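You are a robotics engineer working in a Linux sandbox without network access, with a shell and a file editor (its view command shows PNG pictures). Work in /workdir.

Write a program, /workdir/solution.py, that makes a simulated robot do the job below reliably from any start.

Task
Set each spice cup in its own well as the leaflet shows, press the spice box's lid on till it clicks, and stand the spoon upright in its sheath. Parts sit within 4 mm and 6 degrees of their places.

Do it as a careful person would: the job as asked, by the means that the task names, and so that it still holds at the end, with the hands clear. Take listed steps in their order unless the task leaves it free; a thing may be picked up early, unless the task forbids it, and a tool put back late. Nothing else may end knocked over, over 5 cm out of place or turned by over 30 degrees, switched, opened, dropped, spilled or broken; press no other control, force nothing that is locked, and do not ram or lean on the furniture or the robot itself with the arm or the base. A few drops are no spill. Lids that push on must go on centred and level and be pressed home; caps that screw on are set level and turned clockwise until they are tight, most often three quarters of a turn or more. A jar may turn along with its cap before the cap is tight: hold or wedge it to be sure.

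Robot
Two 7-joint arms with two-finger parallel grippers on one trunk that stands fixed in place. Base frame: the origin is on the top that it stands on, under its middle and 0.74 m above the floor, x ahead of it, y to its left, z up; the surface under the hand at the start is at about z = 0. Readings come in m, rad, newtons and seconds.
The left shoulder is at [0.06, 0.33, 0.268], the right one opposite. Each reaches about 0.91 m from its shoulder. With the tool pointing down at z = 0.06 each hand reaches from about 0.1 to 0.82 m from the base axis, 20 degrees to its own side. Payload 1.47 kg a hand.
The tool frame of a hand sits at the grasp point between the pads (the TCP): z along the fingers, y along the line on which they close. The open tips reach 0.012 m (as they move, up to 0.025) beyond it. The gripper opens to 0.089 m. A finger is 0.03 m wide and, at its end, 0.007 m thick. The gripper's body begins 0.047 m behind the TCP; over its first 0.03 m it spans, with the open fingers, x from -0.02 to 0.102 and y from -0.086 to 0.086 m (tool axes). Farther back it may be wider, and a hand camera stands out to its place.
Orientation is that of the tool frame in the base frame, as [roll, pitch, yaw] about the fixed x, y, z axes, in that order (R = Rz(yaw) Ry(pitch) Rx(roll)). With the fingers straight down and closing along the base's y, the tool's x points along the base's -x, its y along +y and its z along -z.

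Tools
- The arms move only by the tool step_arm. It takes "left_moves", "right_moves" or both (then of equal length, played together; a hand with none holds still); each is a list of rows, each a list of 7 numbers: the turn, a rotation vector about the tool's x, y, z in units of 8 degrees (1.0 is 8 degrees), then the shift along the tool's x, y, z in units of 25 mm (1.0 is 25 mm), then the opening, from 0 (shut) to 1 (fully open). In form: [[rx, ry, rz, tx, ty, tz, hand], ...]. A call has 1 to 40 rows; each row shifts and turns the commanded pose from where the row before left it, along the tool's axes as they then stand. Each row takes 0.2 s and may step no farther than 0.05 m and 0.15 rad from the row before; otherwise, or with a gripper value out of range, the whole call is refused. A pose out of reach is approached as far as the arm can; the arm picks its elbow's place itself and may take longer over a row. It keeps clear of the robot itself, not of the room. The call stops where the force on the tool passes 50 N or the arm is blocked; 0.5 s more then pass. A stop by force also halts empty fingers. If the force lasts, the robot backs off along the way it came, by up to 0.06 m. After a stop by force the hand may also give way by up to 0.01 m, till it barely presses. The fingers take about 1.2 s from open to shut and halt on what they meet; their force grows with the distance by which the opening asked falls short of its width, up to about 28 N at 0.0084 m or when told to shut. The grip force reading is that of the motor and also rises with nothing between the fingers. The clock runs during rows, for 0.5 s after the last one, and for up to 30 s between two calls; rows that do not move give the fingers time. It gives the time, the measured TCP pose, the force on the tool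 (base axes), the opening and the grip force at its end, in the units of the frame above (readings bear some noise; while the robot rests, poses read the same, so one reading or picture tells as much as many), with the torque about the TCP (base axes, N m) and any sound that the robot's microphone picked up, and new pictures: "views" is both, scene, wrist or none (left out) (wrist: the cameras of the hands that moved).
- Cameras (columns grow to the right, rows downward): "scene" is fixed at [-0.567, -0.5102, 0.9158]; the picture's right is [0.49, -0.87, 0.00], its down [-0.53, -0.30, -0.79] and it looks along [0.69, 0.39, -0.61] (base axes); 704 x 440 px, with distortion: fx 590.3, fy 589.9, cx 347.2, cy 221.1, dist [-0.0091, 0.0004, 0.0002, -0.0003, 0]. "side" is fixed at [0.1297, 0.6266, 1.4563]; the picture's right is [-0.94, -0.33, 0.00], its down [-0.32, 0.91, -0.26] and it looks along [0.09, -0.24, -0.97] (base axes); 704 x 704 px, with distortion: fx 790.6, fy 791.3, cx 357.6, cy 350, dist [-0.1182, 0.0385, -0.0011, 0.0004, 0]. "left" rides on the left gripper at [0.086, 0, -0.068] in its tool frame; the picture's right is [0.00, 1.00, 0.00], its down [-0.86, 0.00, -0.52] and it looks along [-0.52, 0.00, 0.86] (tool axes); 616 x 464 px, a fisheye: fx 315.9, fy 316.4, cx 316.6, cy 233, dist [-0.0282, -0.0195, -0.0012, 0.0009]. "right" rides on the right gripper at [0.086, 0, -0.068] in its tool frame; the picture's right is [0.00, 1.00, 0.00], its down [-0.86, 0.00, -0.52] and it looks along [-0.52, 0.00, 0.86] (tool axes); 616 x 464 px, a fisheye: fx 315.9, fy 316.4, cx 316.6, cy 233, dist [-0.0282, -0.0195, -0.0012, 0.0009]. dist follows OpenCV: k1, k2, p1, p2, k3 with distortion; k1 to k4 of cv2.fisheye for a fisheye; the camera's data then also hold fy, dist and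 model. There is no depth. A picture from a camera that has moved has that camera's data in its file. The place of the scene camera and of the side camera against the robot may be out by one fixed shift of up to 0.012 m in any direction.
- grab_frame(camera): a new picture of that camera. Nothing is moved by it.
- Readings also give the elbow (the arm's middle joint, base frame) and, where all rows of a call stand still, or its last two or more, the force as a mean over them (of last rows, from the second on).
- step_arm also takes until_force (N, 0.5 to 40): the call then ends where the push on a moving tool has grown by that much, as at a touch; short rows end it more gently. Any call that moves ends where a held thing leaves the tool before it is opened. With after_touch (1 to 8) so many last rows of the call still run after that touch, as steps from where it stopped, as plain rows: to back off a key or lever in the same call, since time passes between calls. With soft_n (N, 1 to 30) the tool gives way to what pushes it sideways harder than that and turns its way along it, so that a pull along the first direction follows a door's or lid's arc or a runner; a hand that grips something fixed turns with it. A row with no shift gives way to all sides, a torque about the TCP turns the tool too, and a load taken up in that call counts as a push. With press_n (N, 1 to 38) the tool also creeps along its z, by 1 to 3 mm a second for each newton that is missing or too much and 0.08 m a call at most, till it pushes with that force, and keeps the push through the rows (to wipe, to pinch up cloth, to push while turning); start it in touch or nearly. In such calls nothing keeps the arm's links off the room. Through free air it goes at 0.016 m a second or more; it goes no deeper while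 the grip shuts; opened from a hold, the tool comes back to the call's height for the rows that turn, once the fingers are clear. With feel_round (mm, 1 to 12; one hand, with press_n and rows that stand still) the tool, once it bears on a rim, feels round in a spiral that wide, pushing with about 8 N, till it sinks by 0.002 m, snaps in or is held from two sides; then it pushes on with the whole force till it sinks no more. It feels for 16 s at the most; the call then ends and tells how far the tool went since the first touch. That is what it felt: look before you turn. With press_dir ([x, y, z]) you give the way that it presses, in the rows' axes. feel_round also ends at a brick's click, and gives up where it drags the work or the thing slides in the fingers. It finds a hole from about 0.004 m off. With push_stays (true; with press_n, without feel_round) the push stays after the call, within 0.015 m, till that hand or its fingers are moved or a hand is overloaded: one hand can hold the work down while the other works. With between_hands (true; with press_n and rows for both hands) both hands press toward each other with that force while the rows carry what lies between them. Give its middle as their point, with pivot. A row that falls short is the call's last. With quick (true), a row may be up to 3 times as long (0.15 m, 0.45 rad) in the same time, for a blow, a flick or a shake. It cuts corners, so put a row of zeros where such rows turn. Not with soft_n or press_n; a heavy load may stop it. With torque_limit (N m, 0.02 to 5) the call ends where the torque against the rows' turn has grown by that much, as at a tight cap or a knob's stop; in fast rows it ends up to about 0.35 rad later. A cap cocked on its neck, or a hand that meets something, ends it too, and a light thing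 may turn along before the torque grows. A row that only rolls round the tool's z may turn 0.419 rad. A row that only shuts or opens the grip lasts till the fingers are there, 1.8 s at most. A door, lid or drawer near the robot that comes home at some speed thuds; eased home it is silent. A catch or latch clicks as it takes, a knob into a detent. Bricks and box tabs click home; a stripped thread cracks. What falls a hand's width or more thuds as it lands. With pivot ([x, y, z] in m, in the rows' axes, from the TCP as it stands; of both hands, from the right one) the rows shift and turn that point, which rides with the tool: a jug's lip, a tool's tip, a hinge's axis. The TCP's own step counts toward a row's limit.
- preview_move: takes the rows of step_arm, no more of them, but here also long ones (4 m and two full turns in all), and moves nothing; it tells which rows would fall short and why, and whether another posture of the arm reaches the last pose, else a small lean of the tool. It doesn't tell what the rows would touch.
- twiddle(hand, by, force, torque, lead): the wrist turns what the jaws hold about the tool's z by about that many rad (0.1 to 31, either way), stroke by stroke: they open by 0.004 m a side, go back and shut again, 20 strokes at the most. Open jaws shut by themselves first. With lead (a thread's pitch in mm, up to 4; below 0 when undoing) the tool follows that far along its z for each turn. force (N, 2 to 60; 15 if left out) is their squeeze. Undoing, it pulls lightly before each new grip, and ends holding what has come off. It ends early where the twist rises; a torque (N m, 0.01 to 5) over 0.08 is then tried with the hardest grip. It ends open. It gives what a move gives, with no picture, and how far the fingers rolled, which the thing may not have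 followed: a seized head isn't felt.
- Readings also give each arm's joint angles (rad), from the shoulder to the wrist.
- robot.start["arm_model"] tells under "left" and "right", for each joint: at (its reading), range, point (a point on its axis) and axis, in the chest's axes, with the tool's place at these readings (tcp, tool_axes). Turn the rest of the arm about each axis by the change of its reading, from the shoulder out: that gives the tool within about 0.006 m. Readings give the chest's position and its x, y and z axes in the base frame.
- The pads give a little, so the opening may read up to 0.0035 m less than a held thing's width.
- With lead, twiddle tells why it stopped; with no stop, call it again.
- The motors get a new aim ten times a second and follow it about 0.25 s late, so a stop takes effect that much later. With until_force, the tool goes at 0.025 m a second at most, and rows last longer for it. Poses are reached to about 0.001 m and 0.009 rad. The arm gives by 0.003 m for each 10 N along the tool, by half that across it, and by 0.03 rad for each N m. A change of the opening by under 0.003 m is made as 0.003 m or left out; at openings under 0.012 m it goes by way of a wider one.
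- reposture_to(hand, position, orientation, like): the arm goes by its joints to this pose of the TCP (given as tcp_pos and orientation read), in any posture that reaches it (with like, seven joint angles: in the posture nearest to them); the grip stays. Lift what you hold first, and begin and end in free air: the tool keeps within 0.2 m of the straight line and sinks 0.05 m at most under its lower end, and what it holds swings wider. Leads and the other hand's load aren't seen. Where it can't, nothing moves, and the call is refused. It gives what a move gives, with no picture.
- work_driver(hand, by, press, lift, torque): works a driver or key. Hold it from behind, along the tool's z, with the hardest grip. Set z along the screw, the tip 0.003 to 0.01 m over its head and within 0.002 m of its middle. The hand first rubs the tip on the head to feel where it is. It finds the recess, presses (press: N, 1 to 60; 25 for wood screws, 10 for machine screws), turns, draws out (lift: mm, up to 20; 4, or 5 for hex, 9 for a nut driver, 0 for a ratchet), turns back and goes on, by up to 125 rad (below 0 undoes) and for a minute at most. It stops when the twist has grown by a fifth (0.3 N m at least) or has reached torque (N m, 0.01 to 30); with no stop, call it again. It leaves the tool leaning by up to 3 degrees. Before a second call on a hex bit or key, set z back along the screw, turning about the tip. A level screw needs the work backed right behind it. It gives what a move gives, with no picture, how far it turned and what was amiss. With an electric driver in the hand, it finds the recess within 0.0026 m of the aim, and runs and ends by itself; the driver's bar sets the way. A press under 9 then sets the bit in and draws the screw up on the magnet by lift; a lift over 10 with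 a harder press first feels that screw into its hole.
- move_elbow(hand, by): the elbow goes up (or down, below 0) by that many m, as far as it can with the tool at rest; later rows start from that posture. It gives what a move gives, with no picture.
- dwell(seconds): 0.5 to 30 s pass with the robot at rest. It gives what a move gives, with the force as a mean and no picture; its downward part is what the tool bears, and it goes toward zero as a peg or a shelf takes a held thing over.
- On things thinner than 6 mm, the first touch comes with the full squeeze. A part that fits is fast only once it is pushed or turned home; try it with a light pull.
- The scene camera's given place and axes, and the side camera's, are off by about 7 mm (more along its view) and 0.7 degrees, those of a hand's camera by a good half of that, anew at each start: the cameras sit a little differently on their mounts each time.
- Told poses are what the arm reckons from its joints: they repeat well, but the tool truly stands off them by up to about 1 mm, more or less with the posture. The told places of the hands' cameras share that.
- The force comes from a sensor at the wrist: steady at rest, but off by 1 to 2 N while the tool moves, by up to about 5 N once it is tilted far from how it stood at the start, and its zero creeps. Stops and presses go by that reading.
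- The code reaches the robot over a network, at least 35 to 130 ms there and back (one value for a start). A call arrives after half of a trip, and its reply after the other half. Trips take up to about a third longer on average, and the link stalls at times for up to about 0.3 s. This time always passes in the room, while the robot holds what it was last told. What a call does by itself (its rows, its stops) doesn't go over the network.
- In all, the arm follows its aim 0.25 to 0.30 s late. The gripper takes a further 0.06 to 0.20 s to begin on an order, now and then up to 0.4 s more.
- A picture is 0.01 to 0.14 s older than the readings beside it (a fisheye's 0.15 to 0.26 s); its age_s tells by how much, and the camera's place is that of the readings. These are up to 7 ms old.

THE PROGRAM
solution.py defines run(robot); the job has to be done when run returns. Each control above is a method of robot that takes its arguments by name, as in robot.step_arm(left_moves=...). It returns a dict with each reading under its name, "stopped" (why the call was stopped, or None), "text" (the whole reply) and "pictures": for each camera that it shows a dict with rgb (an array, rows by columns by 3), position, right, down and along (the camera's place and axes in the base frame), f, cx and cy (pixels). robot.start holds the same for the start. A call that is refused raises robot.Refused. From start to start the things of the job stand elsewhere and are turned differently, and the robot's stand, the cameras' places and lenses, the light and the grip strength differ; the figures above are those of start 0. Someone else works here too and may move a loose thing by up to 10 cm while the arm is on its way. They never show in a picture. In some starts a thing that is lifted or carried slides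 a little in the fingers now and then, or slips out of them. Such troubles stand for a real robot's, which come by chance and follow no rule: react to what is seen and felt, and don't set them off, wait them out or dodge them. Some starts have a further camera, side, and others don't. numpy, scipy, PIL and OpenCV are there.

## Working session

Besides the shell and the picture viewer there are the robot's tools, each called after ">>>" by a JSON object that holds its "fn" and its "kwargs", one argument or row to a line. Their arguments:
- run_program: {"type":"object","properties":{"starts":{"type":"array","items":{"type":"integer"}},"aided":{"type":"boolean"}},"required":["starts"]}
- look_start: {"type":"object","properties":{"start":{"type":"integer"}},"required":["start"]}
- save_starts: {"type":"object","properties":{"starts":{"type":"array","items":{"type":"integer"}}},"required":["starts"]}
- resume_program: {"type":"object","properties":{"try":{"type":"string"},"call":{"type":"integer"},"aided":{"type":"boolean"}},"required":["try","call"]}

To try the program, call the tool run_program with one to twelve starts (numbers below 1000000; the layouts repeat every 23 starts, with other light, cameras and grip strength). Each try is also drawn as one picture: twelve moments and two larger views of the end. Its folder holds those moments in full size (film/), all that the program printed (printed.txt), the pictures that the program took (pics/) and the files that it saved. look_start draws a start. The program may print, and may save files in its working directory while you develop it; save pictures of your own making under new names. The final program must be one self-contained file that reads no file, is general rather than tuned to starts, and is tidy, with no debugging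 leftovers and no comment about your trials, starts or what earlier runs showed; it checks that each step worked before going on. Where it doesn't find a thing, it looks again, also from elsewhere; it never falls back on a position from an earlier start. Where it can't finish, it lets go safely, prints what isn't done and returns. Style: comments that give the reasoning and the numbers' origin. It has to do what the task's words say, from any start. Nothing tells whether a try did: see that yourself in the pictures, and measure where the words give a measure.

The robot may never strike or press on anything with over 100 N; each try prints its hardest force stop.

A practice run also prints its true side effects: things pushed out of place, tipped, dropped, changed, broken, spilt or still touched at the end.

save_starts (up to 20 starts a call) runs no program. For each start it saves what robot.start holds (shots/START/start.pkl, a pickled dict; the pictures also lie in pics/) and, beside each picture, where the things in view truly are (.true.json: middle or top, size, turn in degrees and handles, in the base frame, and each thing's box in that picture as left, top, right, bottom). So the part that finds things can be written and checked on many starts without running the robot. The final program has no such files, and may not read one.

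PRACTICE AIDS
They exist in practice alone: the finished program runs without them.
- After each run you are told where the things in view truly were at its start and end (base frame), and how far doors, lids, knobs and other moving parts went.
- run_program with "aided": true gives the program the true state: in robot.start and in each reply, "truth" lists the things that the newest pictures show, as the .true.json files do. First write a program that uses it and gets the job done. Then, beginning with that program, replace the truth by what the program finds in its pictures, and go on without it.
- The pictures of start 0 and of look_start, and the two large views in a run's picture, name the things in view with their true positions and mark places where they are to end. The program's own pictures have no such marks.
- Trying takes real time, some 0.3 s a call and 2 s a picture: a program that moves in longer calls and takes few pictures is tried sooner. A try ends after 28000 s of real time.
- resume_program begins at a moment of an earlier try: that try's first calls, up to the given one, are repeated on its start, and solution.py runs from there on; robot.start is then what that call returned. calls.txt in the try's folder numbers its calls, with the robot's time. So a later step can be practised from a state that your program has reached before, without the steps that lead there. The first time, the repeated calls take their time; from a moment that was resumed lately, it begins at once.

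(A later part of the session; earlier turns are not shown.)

```bash
cd /workdir; sed -n 1,330p src/f_job.py
```

```text
# ------------------------------------------------------------------------------------- the job

# Poses (heading in degrees, reach, lean in degrees) from which each camera, 0.33 m up, sees its
# side of the table. They keep the right hand off the wall and both off the robot's mast.
SURVEY = {"right": [(50, 0.42, -16), (80, 0.33, -8)],
          "left": [(30, 0.28, 0), (30, 0.48, -16), (-5, 0.5, -16), (-40, 0.4, -16), (-65, 0.28, 0)]}
SECOND_SURVEY = {"right": [(35, 0.26, 0), (60, 0.26, 8), (80, 0.26, 0)],
                 "left": [(85, 0.28, 0), (50, 0.42, -8), (10, 0.6, -16), (-15, 0.3, 0),
                          (-50, 0.36, 8)]}
CUP_RELEASE = 0.0555  # frees the cup by 1.7 mm a side; the next cup is only 12 mm from it
CUP_NARROW = 0.0585  # the opening to come down with where there is no room for the usual one
# Between two cups the fingers fit only if they stand out toward the rim, where the gap widens.
# The cup is then held this far from the middle of the pads, which are 30 mm wide.
ASIDE = 0.0075
HOVER = 0.11  # how far back from a grasp the hand comes in, along its fingers
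TRIES = 6


class Job:
    def __init__(self, robot):
        self.arms = [Arm(robot, "right"), Arm(robot, "left")]
        self.arm = self.arms[-1]  # the one at work; the other is parked
        self.table = Table()
        self.failed_poses = []

    def use(self, arm):
        if arm is not self.arm:
            self.arm.park()
            self.arm.go(self.arm.at(*IDLE[self.arm.name]), 0.04)
            self.arm = arm
        return arm

    def arm_for(self, place):
        return self.use(min(self.arms, key=lambda arm: distance(arm.shoulder, place)))

    def travel(self, goal):
        """Go to a pose; from above, by way of the rest pose, if something tall is in between."""
        arm = self.arm
        rooms = [self.table.tall_room(hand_points(pose, arm.opening))
                 for pose in (arm.pose, *arm.path(goal))]
        if min(rooms) < min(0.01, rooms[0] - 0.01, rooms[-1] - 0.01):
            print("detour", np.round([rooms[0], min(rooms), rooms[-1]], 3))  # DEV
            twist = arm.polar(goal)[3]
            arm.park()
            arm.go(arm.at(*REST[arm.name], twist), 0.04)
            arm.go(arm.over(goal, REST[arm.name][2], twist), 0.04)
        arm.go(goal, 0.04)

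    # Looking.

    def sweep(self, survey):
        views = []
        for arm in self.arms:
            self.use(arm).park()
            arm.opening = FULL_OPENING
            for heading, reach, lean in survey[arm.name]:
                arm.go(arm.at(heading * DEG, reach, 0.33, 0, lean * DEG), 0.04)
                views.append(arm.look())
        return views

    def look_down(self, place, z, twist=0.0):
        """A picture from over a place; the camera's tilt puts it a little behind the TCP."""
        arm = self.arm
        self.travel(arm.over(place[:2] + 0.015 * unit(arm.heading(place) + twist), z, twist))
        return arm.look()

    def prepare(self):
        """Find the box, calibrate each hand's camera on it, and find the other parts."""
        for arm in self.arms:
            arm.park()
        views = []
        for survey in (SURVEY, SECOND_SURVEY):
            views += self.sweep(survey)
            if fit := best_fit(filter(None, map(spot_box, views)), 0):
                break
        else:
            raise Setback("the box is not found")
        self.table.box = fit.x
        for arm in reversed(self.arms):
            views += self.calibrate(self.use(arm))
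        self.table.note(views)

    def calibrate(self, arm):
        """Views from two heights and three sides tell the mount's errors from the box's place."""
        for _ in range(3):
            box = self.table.box[:2]
            views = [self.look_down(box - back * unit(arm.heading(box)), z, twist * DEG)
                     for back, z, twist in ((0, 0.3, 0), (0, 0.16, 0), (0.07, 0.17, 80),
                                            (0.07, 0.17, -80))]
            latest = next(filter(None, map(spot_box, reversed(views))), None)
            self.table.box = latest.x if latest else self.table.box
            fit = fit_box(views, self.table.box, calibrate=True)
            # The box may have been moved between the views; then they do not all agree.
            if fit.quality > 0.72:
                self.table.box, arm.mount[:] = fit.x[:6], fit.x[6:]
                return views
        raise Setback(f"the {arm.name} camera cannot be calibrated on the box")

    def hidden(self, view):
        return self.arm.hold.bodies(view) if self.arm.hold else []

    def find_box(self):
        """Look for the box from higher up, where the view takes in the 10 cm it may have gone."""
        print("MOVED box?")  # DEV
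        arm, table = self.arm, self.table
        arm.rise(0.22)
        for twist in (0, 70, -70, 140):
            view = self.look_down(table.box, 0.25, twist * DEG)
            if table.spot_box(view, self.hidden(view)):
                return
        raise Setback("the box is not found")

    def look_round(self, spot, sides):
        """Slanting pictures of a spot, from those of these directions where the hand has room."""
        arm, views = self.arm, []
        for twist in sorted(wrap(np.array(sides) * DEG - arm.heading(spot))):
            for out, z in ((0.06, 0.15), (0.11, 0.15), (0.0, 0.15), (0.08, 0.3)):
                pose = arm.over(spot[:2] + out * unit(arm.heading(spot) + twist), z, twist)
                if self.table.crowding(hand_points(pose)) < 0.15:
                    self.travel(pose)
                    views.append(arm.look())
                    break
        return views

    def spot_fallen(self, name, views, near):
        table = self.table
        if name == "lid":
            return spot_fallen_lid(views, near)
        if name == "spoon":
            return spot_fallen_spoon(views, near, table.lookalikes())
        return spot_fallen_cup(views, name, near, table.lookalikes(), table.bodies())

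    def find_fallen(self, name, spot):
        """Look at a spot from all round for a part that is not standing on the table."""
        arm = self.arm_for(spot)
        arm.rise()
        arm.opening = FULL_OPENING
        sides = arm.heading(spot) / DEG + np.array([-135, -45, 45, 135])
        views, ends = [], None
        for _ in range(3):  # each round is centred on what the last has found, till two agree
            # The spoon is carved out of its views, and the more of them the better.
            views = self.look_round(spot, sides) + (views if name == "spoon" else [])
            fit = self.spot_fallen(name, views, spot) if len(views) > 1 else None
            # The leaflet's printed cups look like real ones, but are not over bare table.
            if not fit or self.table.room_at(fit.x[None])[0] < 0:
                break
            foot, axes = frame(fit.x)
            before, ends = ends, np.array([foot, foot + PARTS[name].height * axes[:, 2]])
            print("MOVED fallen", name, ends.mean(0).round(4), round(tilt_of(fit.x) / DEG), round(fit.quality, 2))  # DEV
            if before is not None and np.linalg.norm(ends - before, axis=1).max() < 0.012:
                return fit.x
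            spot = ends.mean(0)
            sides = np.arctan2(axes[1, 2], axes[0, 2]) / DEG + np.array([-120, -30, 30, 120])
        return None

    def search(self, name):
        """Find a part, round its last known place first and then all over the table."""
        table, last = self.table, self.table.lost.get(name)

        def look_near():
            self.arm_for(last).rise(0.33)
            self.arm.opening = FULL_OPENING
            return [self.look_down(last, 0.33, twist * DEG) for twist in (-45, 45)]

        looks = [partial(self.sweep, SECOND_SURVEY), partial(self.sweep, SURVEY)]
        for look in looks if last is None else [look_near, *looks]:
            views = look()
            if name in table.note(views, [name]):
                return table.loose[name]
            spots = [spot for spot in table.strays(views)
                     if any(distance(spot, arm.shoulder) < 0.8 for arm in self.arms)][:3]
            if look is look_near:  # what lies in or on a known thing is no stray
                spots = [] if name == "lid" else sorted(spots, key=partial(distance, last))
                spots += [last, table.box]
            for spot in spots:
                if (place := self.find_fallen(name, spot)) is not None:
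                    table.lose(name, place)
                    return place
        raise Setback(f"the {name} is not found")

    # Taking and setting down.

    def choose(self, options, margin=MARGIN):
        """Of the (cost, hold, place, yaw) offered, the best for which the hand has room and reach."""
        arm, rated = self.arm, []
        for cost, hold, place, yaw in options:
            pose = hold.pose(place, yaw)
            twist = wrap(yaw - arm.heading(place))
            # With the wrist nearer than this to the base, the elbow swings far out behind.
            wrist = distance(backed(pose, HAND[0]), arm.shoulder) - HAND[1] * np.cos(pose.lean)
            if wrist > 0.14 and abs(twist) < TWISTS[-1] + DEG:
                points = np.vstack([hand_points(backed(pose, by), hold.opening)
                                    for by in (0, HOVER / 2, HOVER)])
                cost += self.table.crowding(points, hold.name, margin) + 0.05 * twist ** 2
                cost += 0.5 * sum(distance(pose, bad) < 0.02 and abs(wrap(yaw - bad.yaw)) < 0.4
                                  for bad in self.failed_poses)
                rated.append((cost, hold, place, pose, twist))
        for cost, hold, place, pose, twist in sorted(rated, key=lambda each: each[0])[:60]:
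            if arm.reaches(arm.over(place, TRAVEL_Z, twist), backed(pose, HOVER), pose):
                print("chosen", round(cost, 2), round(twist / DEG), round(pose.lean / DEG), hold.x[0], hold.opening)  # DEV
                return hold, place, pose.yaw
        raise Setback("no grasp or place is within reach")

    def approach(self, name, place, holds):
        """Hover over a part, ready for the best of the (cost, hold) that holds offers."""
        arm = self.arm_for(place)
        arm.rise()
        self.travel(min((arm.over(place, TRAVEL_Z, twist * DEG) for twist in (0, 80, -80, 160)),
                        key=lambda pose: max(0.1, self.table.crowding(hand_points(pose)))))
        arm.square_up()
        hold = self.choose((cost, hold, hold.place, hold.yaw)
                           for cost, hold in holds(name, place))[0]
        self.failed_poses.append(hold.grasp)  # till the part is in the hand
        arm.opening = hold.opening
        twist = wrap(hold.yaw - arm.heading(place))
        if abs(twist - arm.polar(arm.pose)[3]) > 45 * DEG:
            self.travel(arm.over(place, TRAVEL_Z, twist))
        arm.go(backed(hold.grasp, HOVER))
        return hold

    def take(self, hold):
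        """From a hover: look once more from just over the part, go down round it and grip it."""
        arm, table, part, name = self.arm, self.table, hold.part, hold.name
        arm.go(backed(hold.grasp, hold.depth + 0.015), 0.015)
        if name in table.loose:  # a fallen part has only just been measured, and from several sides
            view, slack = arm.look(), [0.003, 0.003, 0, 0, 0, 0]
            if part is SPOON:
                fit = fit_cover([view], [*SPOON_BODIES, STAND_BODY - [0, 0, FLOOR]], [hold.place],
                                slack)
            else:
                fit = part.fit([view], hold.place, slack)
            print("pre", name, ((fit.x - hold.place)[:2] * 1e3).round(1), round(fit.quality, 2))  # DEV
            if fit.quality < 0.55 or distance(fit.x, hold.place) > 0.005:
                table.lose(name, hold.place)
                raise Setback(f"the {name} is not where it was")
            hold.place = fit.x
        if arm.feel(hold.grasp) > 0.004:
            raise Setback(f"a finger met something at the {name}")
        if abs(arm.grip(0.0) - part.width) > 0.004:
            arm.grip(hold.opening)
            raise Setback(f"the fingers missed the {name}")
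        view = arm.look()
        hold.close_on(arm.pose, view)
        self.failed_poses.clear()
        arm.hold = hold
        if part is SPOON and name in table.loose:
            table.stand = table.loose[name]
        table.lose(name, hold.place)

    def leaning_holds(self, name, place, most):
        """Near its base the hand has to lean outward and at full stretch inward, by up to most."""
        outward = 1 if distance(place, self.arm.shoulder) < 0.5 else -1
        for twist, degrees in product(TWISTS[::3], range(5, most + 1, 5)):
            yaw = self.arm.heading(place) + twist
            lean = outward * np.sign(np.cos(twist)) * degrees * DEG
            yield 0.3 + 0.5 * abs(lean) + (outward * lean < 0), Hold(name, place, yaw, lean)

    def fallen_holds(self, name, place):
        """Holds whose pads meet a tilted part about squarely, with the camera on its top's side."""
        leans = LEANS[LEANS > -40 * DEG]
        for yaw, lean in product(self.arm.heading(place) + TWISTS, leans):
            tilt, roll = tilts_for(place, yaw)
            if abs(roll) < 18 * DEG and -30 * DEG < tilt < 190 * DEG:
                cost = 3 * abs(roll) + 2 * abs(lean - tilt)
                yield cost, Hold(name, place, yaw, lean)
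                if name in WELLS and abs(lean - tilt) < 6 * DEG:  # it may be among those in the box
                    for aside in (0, ASIDE, -ASIDE):
                        yield cost + 0.3, Hold(name, place, yaw, lean, aside, CUP_NARROW)
                if name == "spoon" and abs(lean) < DEG:
                    yield cost + 0.3, Hold(name, place, yaw, part=CRAMPED_SPOON)
        if name in WELLS and abs(tilt_of(place) - np.pi / 2) < 10 * DEG:
            # As a last resort it is taken by its ends, only to be laid where there is more room.
            middle = put(np.array([0, 0, CUP_H / 2]), *frame(place))
            lying = upright(middle, middle[2] - CUP_R, np.arctan2(place[5], place[4]))
            for turn, lean in product((0, np.pi), np.arange(-35, 36, 5) * DEG):
                yield 5 + abs(lean), Hold(name, lying, lying[3] + turn, lean, part=LYING_CUP)

    def fetch(self, name, holds):
        """Take a cup or the lid, ready to be put in place; False if it has fallen into that."""
        table = self.table
        for _ in range(6):
            place = table.loose[name] if name in table.loose else self.search(name)
            if table.is_home(name, place):
                return False
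            standing = name in table.loose
            hold = self.approach(name, place, holds if standing else self.fallen_holds)
            if standing:  # it may have been moved while the arm was on its way
                if name not in table.note([self.arm.look()], [name]):
                    table.lose(name, place)
                if name not in table.loose or distance(table.loose[name], place) > 0.012:
                    print("MOVED", name)  # DEV
                    continue
                hold.place = table.loose[name]
            self.take(hold)
            if name == "lid" or standing and abs(hold.x[5]) < UPRIGHT_ENOUGH:
                return True
            self.set_aside()  # a leaning hand has no room in the box, so it takes the cup anew
        raise Setback(f"the {name} cannot be taken upright")

    def carry(self, place, yaw):
        """Lift the held part just clear of what lies on the way and bring it over the place."""
        arm, hold = self.arm, self.arm.hold
        goal, radius = hold.pose(place, yaw), max(hold.part.radius, 0.04)
        tipping = abs(goal.lean - arm.pose.lean)
        way = [each[:2] for each in (arm.foot, *arm.path(goal), place)]
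        height = self.table.clear_height(way, radius) + radius * tipping
        if arm.foot[2] < height:
            arm.lift(height - arm.foot[2])
        goal = goal._replace(z=goal.z + height - place[2])
        if tipping > 20 * DEG:  # the hand leans over only where its room has been checked
            arm.go(goal._replace(lean=arm.pose.lean), 0.02)
        arm.go(goal, 0.02)

    def lower(self, place, yaw):
        """Set the held part down at that place; returns how much higher it came to rest."""
        arm = self.arm
        arm.feel(arm.hold.pose(raised(place, -0.005), yaw), 3.0)
        print("high", round((arm.foot[2] - place[2]) * 1e3, 1))  # DEV
        return arm.foot[2] - place[2]

    def let_go(self, opening):
        arm = self.arm
        depth, arm.hold = arm.hold.depth, None
        arm.grip(opening)
        arm.go(backed(arm.pose, depth + 0.012), 0.006)

    def set_aside(self):
        """Set the held part down on a free piece of the table, with room to spare for the hand."""
        arm, hold, table = self.arm, self.arm.hold, self.table
```

```bash
cd /workdir; sed -n 331,600p src/f_job.py; cat build.sh; cat tmp/lib.py
```

```text
        _, place, yaw = self.choose(
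            ((cost, hold, hold.resting(spot, yaw), yaw)
             for cost, spot in table.free_spots(arm, max(hold.part.radius, 0.04))
             for yaw in arm.heading(spot) + TWISTS[3::6]), margin=0.035)
        self.carry(place, yaw)
        arm.go(hold.pose(raised(place, 0.035), yaw), 0.01)  # high enough for any slide in the hand
        self.lower(place, yaw)
        table.lose(hold.name, place)
        if not tilt_of(place) and hold.part is not LYING_CUP:
            table.loose[hold.name] = place
        self.let_go(hold.part.opening)

    def put_home(self, hover, leeway, choose_yaw):
        """Line the held part up that far over its place, and lower it to within the leeway of it."""
        arm, hold, table = self.arm, self.arm.hold, self.table
        for _ in range(4):
            yaw = choose_yaw()
            self.carry(table.home(hold.name), yaw)
            for _ in range(2):  # the second look is from nearer, and sees any late slide
                view = arm.look()
                hold.measure(view, table.lookalikes())
                if not table.confirm_box(view, self.hidden(view)):
                    self.find_box()
                    break
                arm.go(hold.pose(raised(table.home(hold.name), hover), yaw), 0.008)
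            else:
                if -0.003 < self.lower(table.home(hold.name), yaw) < leeway:
                    return
        raise Setback(f"the {hold.name} does not go down into its place")

    def roomiest_yaw(self):
        arm, home = self.arm, self.table.home(self.arm.hold.name)
        return self.choose((0.0, arm.hold, home, yaw) for yaw in arm.heading(home) + TWISTS)[2]

    # The leaflet's steps.

    def plan_seat(self, hold):
        """The cost and the yaw that leave the fingers room in the box and the hand outside it."""
        table, home = self.table, self.table.home(hold.name)
        heading = self.arm.heading(home)

        def cost(twist):
            pose = hold.pose(home, heading + twist)
            points = hand_points(pose, CUP_RELEASE)
            return (max(0.0, 1 - table.finger_room(pose, CUP_RELEASE) / 0.004)
                    + table.crowding(points[points[:, 2] > 0.06]) + 0.04 * twist ** 2)

        return min((cost(twist), heading + twist) for twist in TWISTS)

    def cup_holds(self, name, place):
        aside = min((0.0, ASIDE, -ASIDE), key=lambda aside: (
            self.plan_seat(Hold(name, place, 0.0, aside=aside))[0] + 0.15 * (aside != 0)))
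        for yaw in self.arm.heading(place) + TWISTS[::3]:
            yield 0.0, Hold(name, place, yaw, aside=aside)
            yield 0.3, Hold(name, place, yaw, aside=aside, opening=CUP_NARROW)
        yield from self.leaning_holds(name, place, 35)

    def seat_cup(self, name):
        table = self.table
        if name not in table.seated:
            if self.fetch(name, self.cup_holds):
                # A cup that misses its well stands 18 mm too high. One that is up to 11 mm short is
                # well inside it, with a finger's step on the next cup, and slides down when let go.
                self.put_home(WELL_TOP - FLOOR + 0.008, 0.012,
                              lambda: self.plan_seat(self.arm.hold)[1])
                self.let_go(CUP_RELEASE)
            table.seated.append(name)
        self.check_cup(name)

    def check_cup(self, name):
        arm, table = self.arm, self.table
        arm.rise(0.14)
        for again in (False, True):
            if again:
                self.find_box()
            home = table.home(name)
            view = self.look_down(home, 0.16) if again else arm.look()
            fit = fit_cup([view], home, [0.002, 0.002, 0, 0, 0, 0])
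            print("cup", name, ((fit.x - home)[:2] * 1e3).round(1), round(fit.quality, 2))  # DEV
            if fit.quality > 0.57 and table.is_home(name, fit.x):  # an empty well gives 0.5
                return
        table.seated.remove(name)
        table.lose(name, home)
        raise Setback(f"the {name} is not seen in its well")

    def lid_holds(self, name, place):
        for yaw in self.arm.heading(place) + TWISTS[::3]:
            yield 0.0, Hold(name, place, yaw)
        yield from self.leaning_holds(name, place, 20)

    def close_box(self):
        table = self.table
        if not table.closed:
            if self.fetch("lid", self.lid_holds):
                for arm in self.arms:
                    arm.clicks = 0
                # A lid that rides on the rim instead of going round it stands 7 mm too high.
                self.put_home(0.018, 0.004, self.roomiest_yaw)
                self.let_go(LID.opening)
            table.closed = True
        if not (self.check_lid() and self.press_lid() and self.check_lid()):
            table.closed = False
            table.lose("lid", table.home("lid"))
            raise Setback("the lid is not on the box as it should be")

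    def check_lid(self):
        """Whether the lid lies level and centred on the box, which may have been moved with it."""
        arm, table = self.arm, self.table
        arm.rise(0.15)
        arm.opening = FULL_OPENING
        view = self.look_down(table.box, 0.15, arm.polar(arm.pose)[3])
        if not table.confirm_box(view):
            try:
                self.find_box()
            except Setback:
                return False
            view = self.look_down(table.box, 0.15)
        fit = fit_lid([view], table.home("lid"), [0.003] * 3 + [0, 0.03, 0.03])
        print("lid", ((fit.x - table.home("lid")) * 1e3).round(1), fit.quality)  # DEV
        return fit.quality > 0.6 and table.is_home("lid", fit.x)

    def press_lid(self):
        """Press on the middle of the knob with the shut fingers, harder each time, till it clicks."""
        arm = self.arm
        top = Pose(*self.table.box[:2], LID_REST + KNOB_TOP + tip_reach(0), arm.pose.yaw)
        arm.grip(0.0)
        arm.go(top._replace(z=top.z + 0.008), 0.015)
        arm.feel(top._replace(z=top.z - 0.006))
        if abs(arm.pose.z - top.z) > 0.004:
            raise Setback("the knob is not felt where it was seen")
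        for force in (20, 30, 40):
            arm.feel(top._replace(z=top.z - 0.02), force)
            print("press", force, arm.reply.get("heard"), arm.pose.z - top.z)  # DEV
            arm.go(top._replace(z=top.z + 0.004), 0.008)
            if any(each.clicks for each in self.arms):
                return True
        return False

    def spoon_holds(self, name, place):
        """From above, the pads take the bowl by its faces, from either side.

        At full stretch the hand has to lean, and may have to come askew and turn the bowl square.
        """
        if tilt_of(place) > 25 * DEG:
            yield from self.fallen_holds(name, place)
            return
        home = self.table.home(name)
        for turn, askew, lean in product((0.0, np.pi), np.arange(-50, 51, 25) * DEG,
                                         np.arange(-20, 21, 10) * DEG):
            yaw, twist = place[3] - turn + askew, wrap(home[3] - turn - self.arm.heading(home))
            hold = Hold(name, place, yaw, tilts_for(place, yaw)[0] + lean)
            hold.x[3] = turn
            yield 0.05 * twist ** 2 + 4 * (abs(askew) + abs(lean)), hold

    def find_spoon(self):
        """The spoon's place. In its stand, two slanting views tell which way its bowl faces."""
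        table = self.table
        for _ in range(3):
            place = table.loose["spoon"] if "spoon" in table.loose else self.search("spoon")
            if "spoon" not in table.loose:
                return place
            arm = self.arm_for(place)
            arm.rise()
            arm.opening = SPOON.opening
            views = [self.look_down(place, TRAVEL_Z, twist * DEG) for twist in (45, -45)]
            if "spoon" in table.note(views[-1:], ["spoon"]):
                fit = fit_stand(views, table.loose["spoon"])
                print("stand", fit.x, fit.quality)  # DEV
                if fit.quality > 0.85:
                    table.loose["spoon"] = fit.x
                    return raised(fit.x, FLOOR)
            else:
                table.lose("spoon", place)
        raise Setback("the spoon does not stay in its place")

    def spoon_yaw(self):
        arm, home = self.arm, self.table.home("spoon")
        if abs(arm.hold.x[5]) > 25 * DEG:
            return self.roomiest_yaw()
        heading = arm.heading(home)
        return heading + np.clip(wrap(home[3] - arm.hold.x[3] - heading), *TWISTS[[0, -1]])

    def stand_spoon(self):
        """A spoon that was lying goes in from the side first, and is then set right from above."""
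        table = self.table
        for _ in range(4):
            place = self.find_spoon()
            hold = self.approach("spoon", place, self.spoon_holds)
            self.take(hold)
            # Held by its foot, or over 15 degrees short of upright, it cannot enter the sheath.
            if hold.part is CRAMPED_SPOON or hold.x[5] < LEANS[0] - 15 * DEG:
                self.set_aside()
                continue
            # A spoon that misses the sheath's mouth stands 36 mm too high.
            self.put_home(SHEATH_TOP - FLOOR + 0.012, 0.024, self.spoon_yaw)
            table.lose("spoon", table.home("spoon"))
            self.let_go(0.03)
            if abs(hold.x[5]) < 25 * DEG and self.check_spoon():
                return
        raise Setback("the spoon does not stand upright in its sheath")

    def check_spoon(self):
        """Seen from over the box, the spoon stands clear against the table."""
        arm, table, home = self.arm, self.table, self.table.home("spoon")
        arm.rise()
        views = [self.look_down(home, TRAVEL_Z, home[3] + side * DEG - arm.heading(home))
                 for side in (130, 230)]
        starts = [upright(home, FLOOR, home[3] + turn * DEG) for turn in range(0, 360, 45)]
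        fit = fit_cover(views, SPOON_BODIES, starts, [0.002, 0.002, 0.002, 0.3, 0.05, 0.05],
                        hidden=table.lookalikes())
        print("spoon", ((fit.x - home) * 1e3).round(1), round(fit.quality, 2), round(fit.shown, 2))  # DEV
        return fit.quality > 0.6 and fit.shown > 0.3 and table.is_home("spoon", fit.x)

    def persist(self, step):
        """Try a step till it works, each time with an empty hand."""
        for tries_left in reversed(range(TRIES)):
            try:
                if self.arm.hold:
                    self.set_aside()
                return step()
            except Setback as setback:
                print(f"Setback: {setback}.")
                if isinstance(setback, Slip):
                    self.table.lose(setback.name, setback.place)
                if not tries_left:
                    raise


def run(robot):
    job = Job(robot)
    steps = [("finding the parts", job.prepare),
             *((f"setting the {name} in its well", partial(job.seat_cup, name)) for name in WELLS),
             ("pressing the lid on", job.close_box),
             ("standing the spoon in its sheath", job.stand_spoon)]
    try:
        while steps:
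            job.persist(steps[0][1])
            steps.pop(0)
    except Setback:
        print("Not done:", "; ".join(name for name, _ in steps))
        with suppress(Setback):
            if job.arm.hold:
                job.set_aside()
    with suppress(Setback):
        job.arm.park()
#!/bin/bash
cd /workdir
python - "$@" <<'P'
import glob,sys
parts=[open(f).read().strip('\n') for f in sorted(glob.glob('src/[a-z]_*.py'))]
if 'dev' in sys.argv:
    d=open('tmp/dev.py').read().strip('\n')
    if len(sys.argv)>2:
        import pickle,base64
        S=pickle.load(open(f'runs/{sys.argv[2]}/snaps.pkl','rb')); print(list(S))
        d=d.replace('_STATE = None','_STATE = '+repr(base64.b64encode(S[int(sys.argv[3])])))
    import os
    if os.environ.get('DROP'): d=d.replace('_DROP = None','_DROP = lambda r: '+os.environ['DROP'])
    parts.append(d)
else:
    parts=['\n'.join(l for l in p.split('\n') if not l.endswith('# DEV')) for p in parts]
open('solution.py','w').write('\n\n\n'.join(parts)+'\n')
P
python -c "import ast;ast.parse(open('/workdir/solution.py').read())"; wc -l solution.py
import sys,pickle,glob,numpy as np,cv2
from data import *
from sheet import sheet
np.set_printoptions(precision=4,suppress=True,linewidth=200)
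for f in sorted(glob.glob('/workdir/src/[a-z]_*.py')): exec(compile(open(f).read(),f,'exec'))
def mkview(l,mount):
    h=l['cam']; s=l['state']
    return View(l['pic'],mount,np.array(s[h+'_tcp_pos']),Rotation.from_euler('xyz',s[h+'_orientation']).as_matrix(),s[h+'_grip_width'])
def draw(v,edges,placed=None,scale=2,im=None,col=(0,0,255)):
    if im is None: im=cv2.resize(np.ascontiguousarray(v.picture['rgb'][:,:,::-1]),None,fx=scale,fy=scale,interpolation=cv2.INTER_CUBIC)
    for e in edges:
        p=e.points if hasattr(e,'points') else e
        for u in v.project(put(p,*placed) if placed else p): cv2.circle(im,tuple(np.round((u+0.5)*scale-0.5).astype(int)),1,col,-1)
    return im
def runlog(pat):
    L=load(glob.glob(f'/workdir/runs/{pat}*/log.pkl')[0]); M={}
    for h in ('left','right'):
        C=[l for l in L if ('calibrate' in l['tag'] or l['tag']=='box') and l['cam']==h][-4:]; m=told(C[0])
        V=[mkview(l,m) for l in C]; b=next(filter(None,map(spot_box,V[::-1]))).x
        f=fit_box(V,b,calibrate=True); M[h]=f.x[6:]; M[h+'box']=f.x[:6]
    return {l.get('call',i):l for i,l in enumerate(L)},M
def tplace(l,name):
    t=[t for t in l['truth'] if t['name'].startswith(name)]
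    if not t: return None
    t=t[0]
    if name=='spice box': return boxtrue({name:t})
    return np.r_[t['centre'][:2],t['foot_top_z'][0],t['yaw']*DEG,0,0]

def told(l):
    h=l['cam']; s=l['state']; A=Rotation.from_euler('xyz',s[h+'_orientation']).as_matrix(); p=l['pic']
    return np.r_[(p['position']-s[h+'_tcp_pos'])@A, Rotation.from_matrix(A.T@np.array([p['right'],p['down'],p['along']]).T).as_rotvec()]
```

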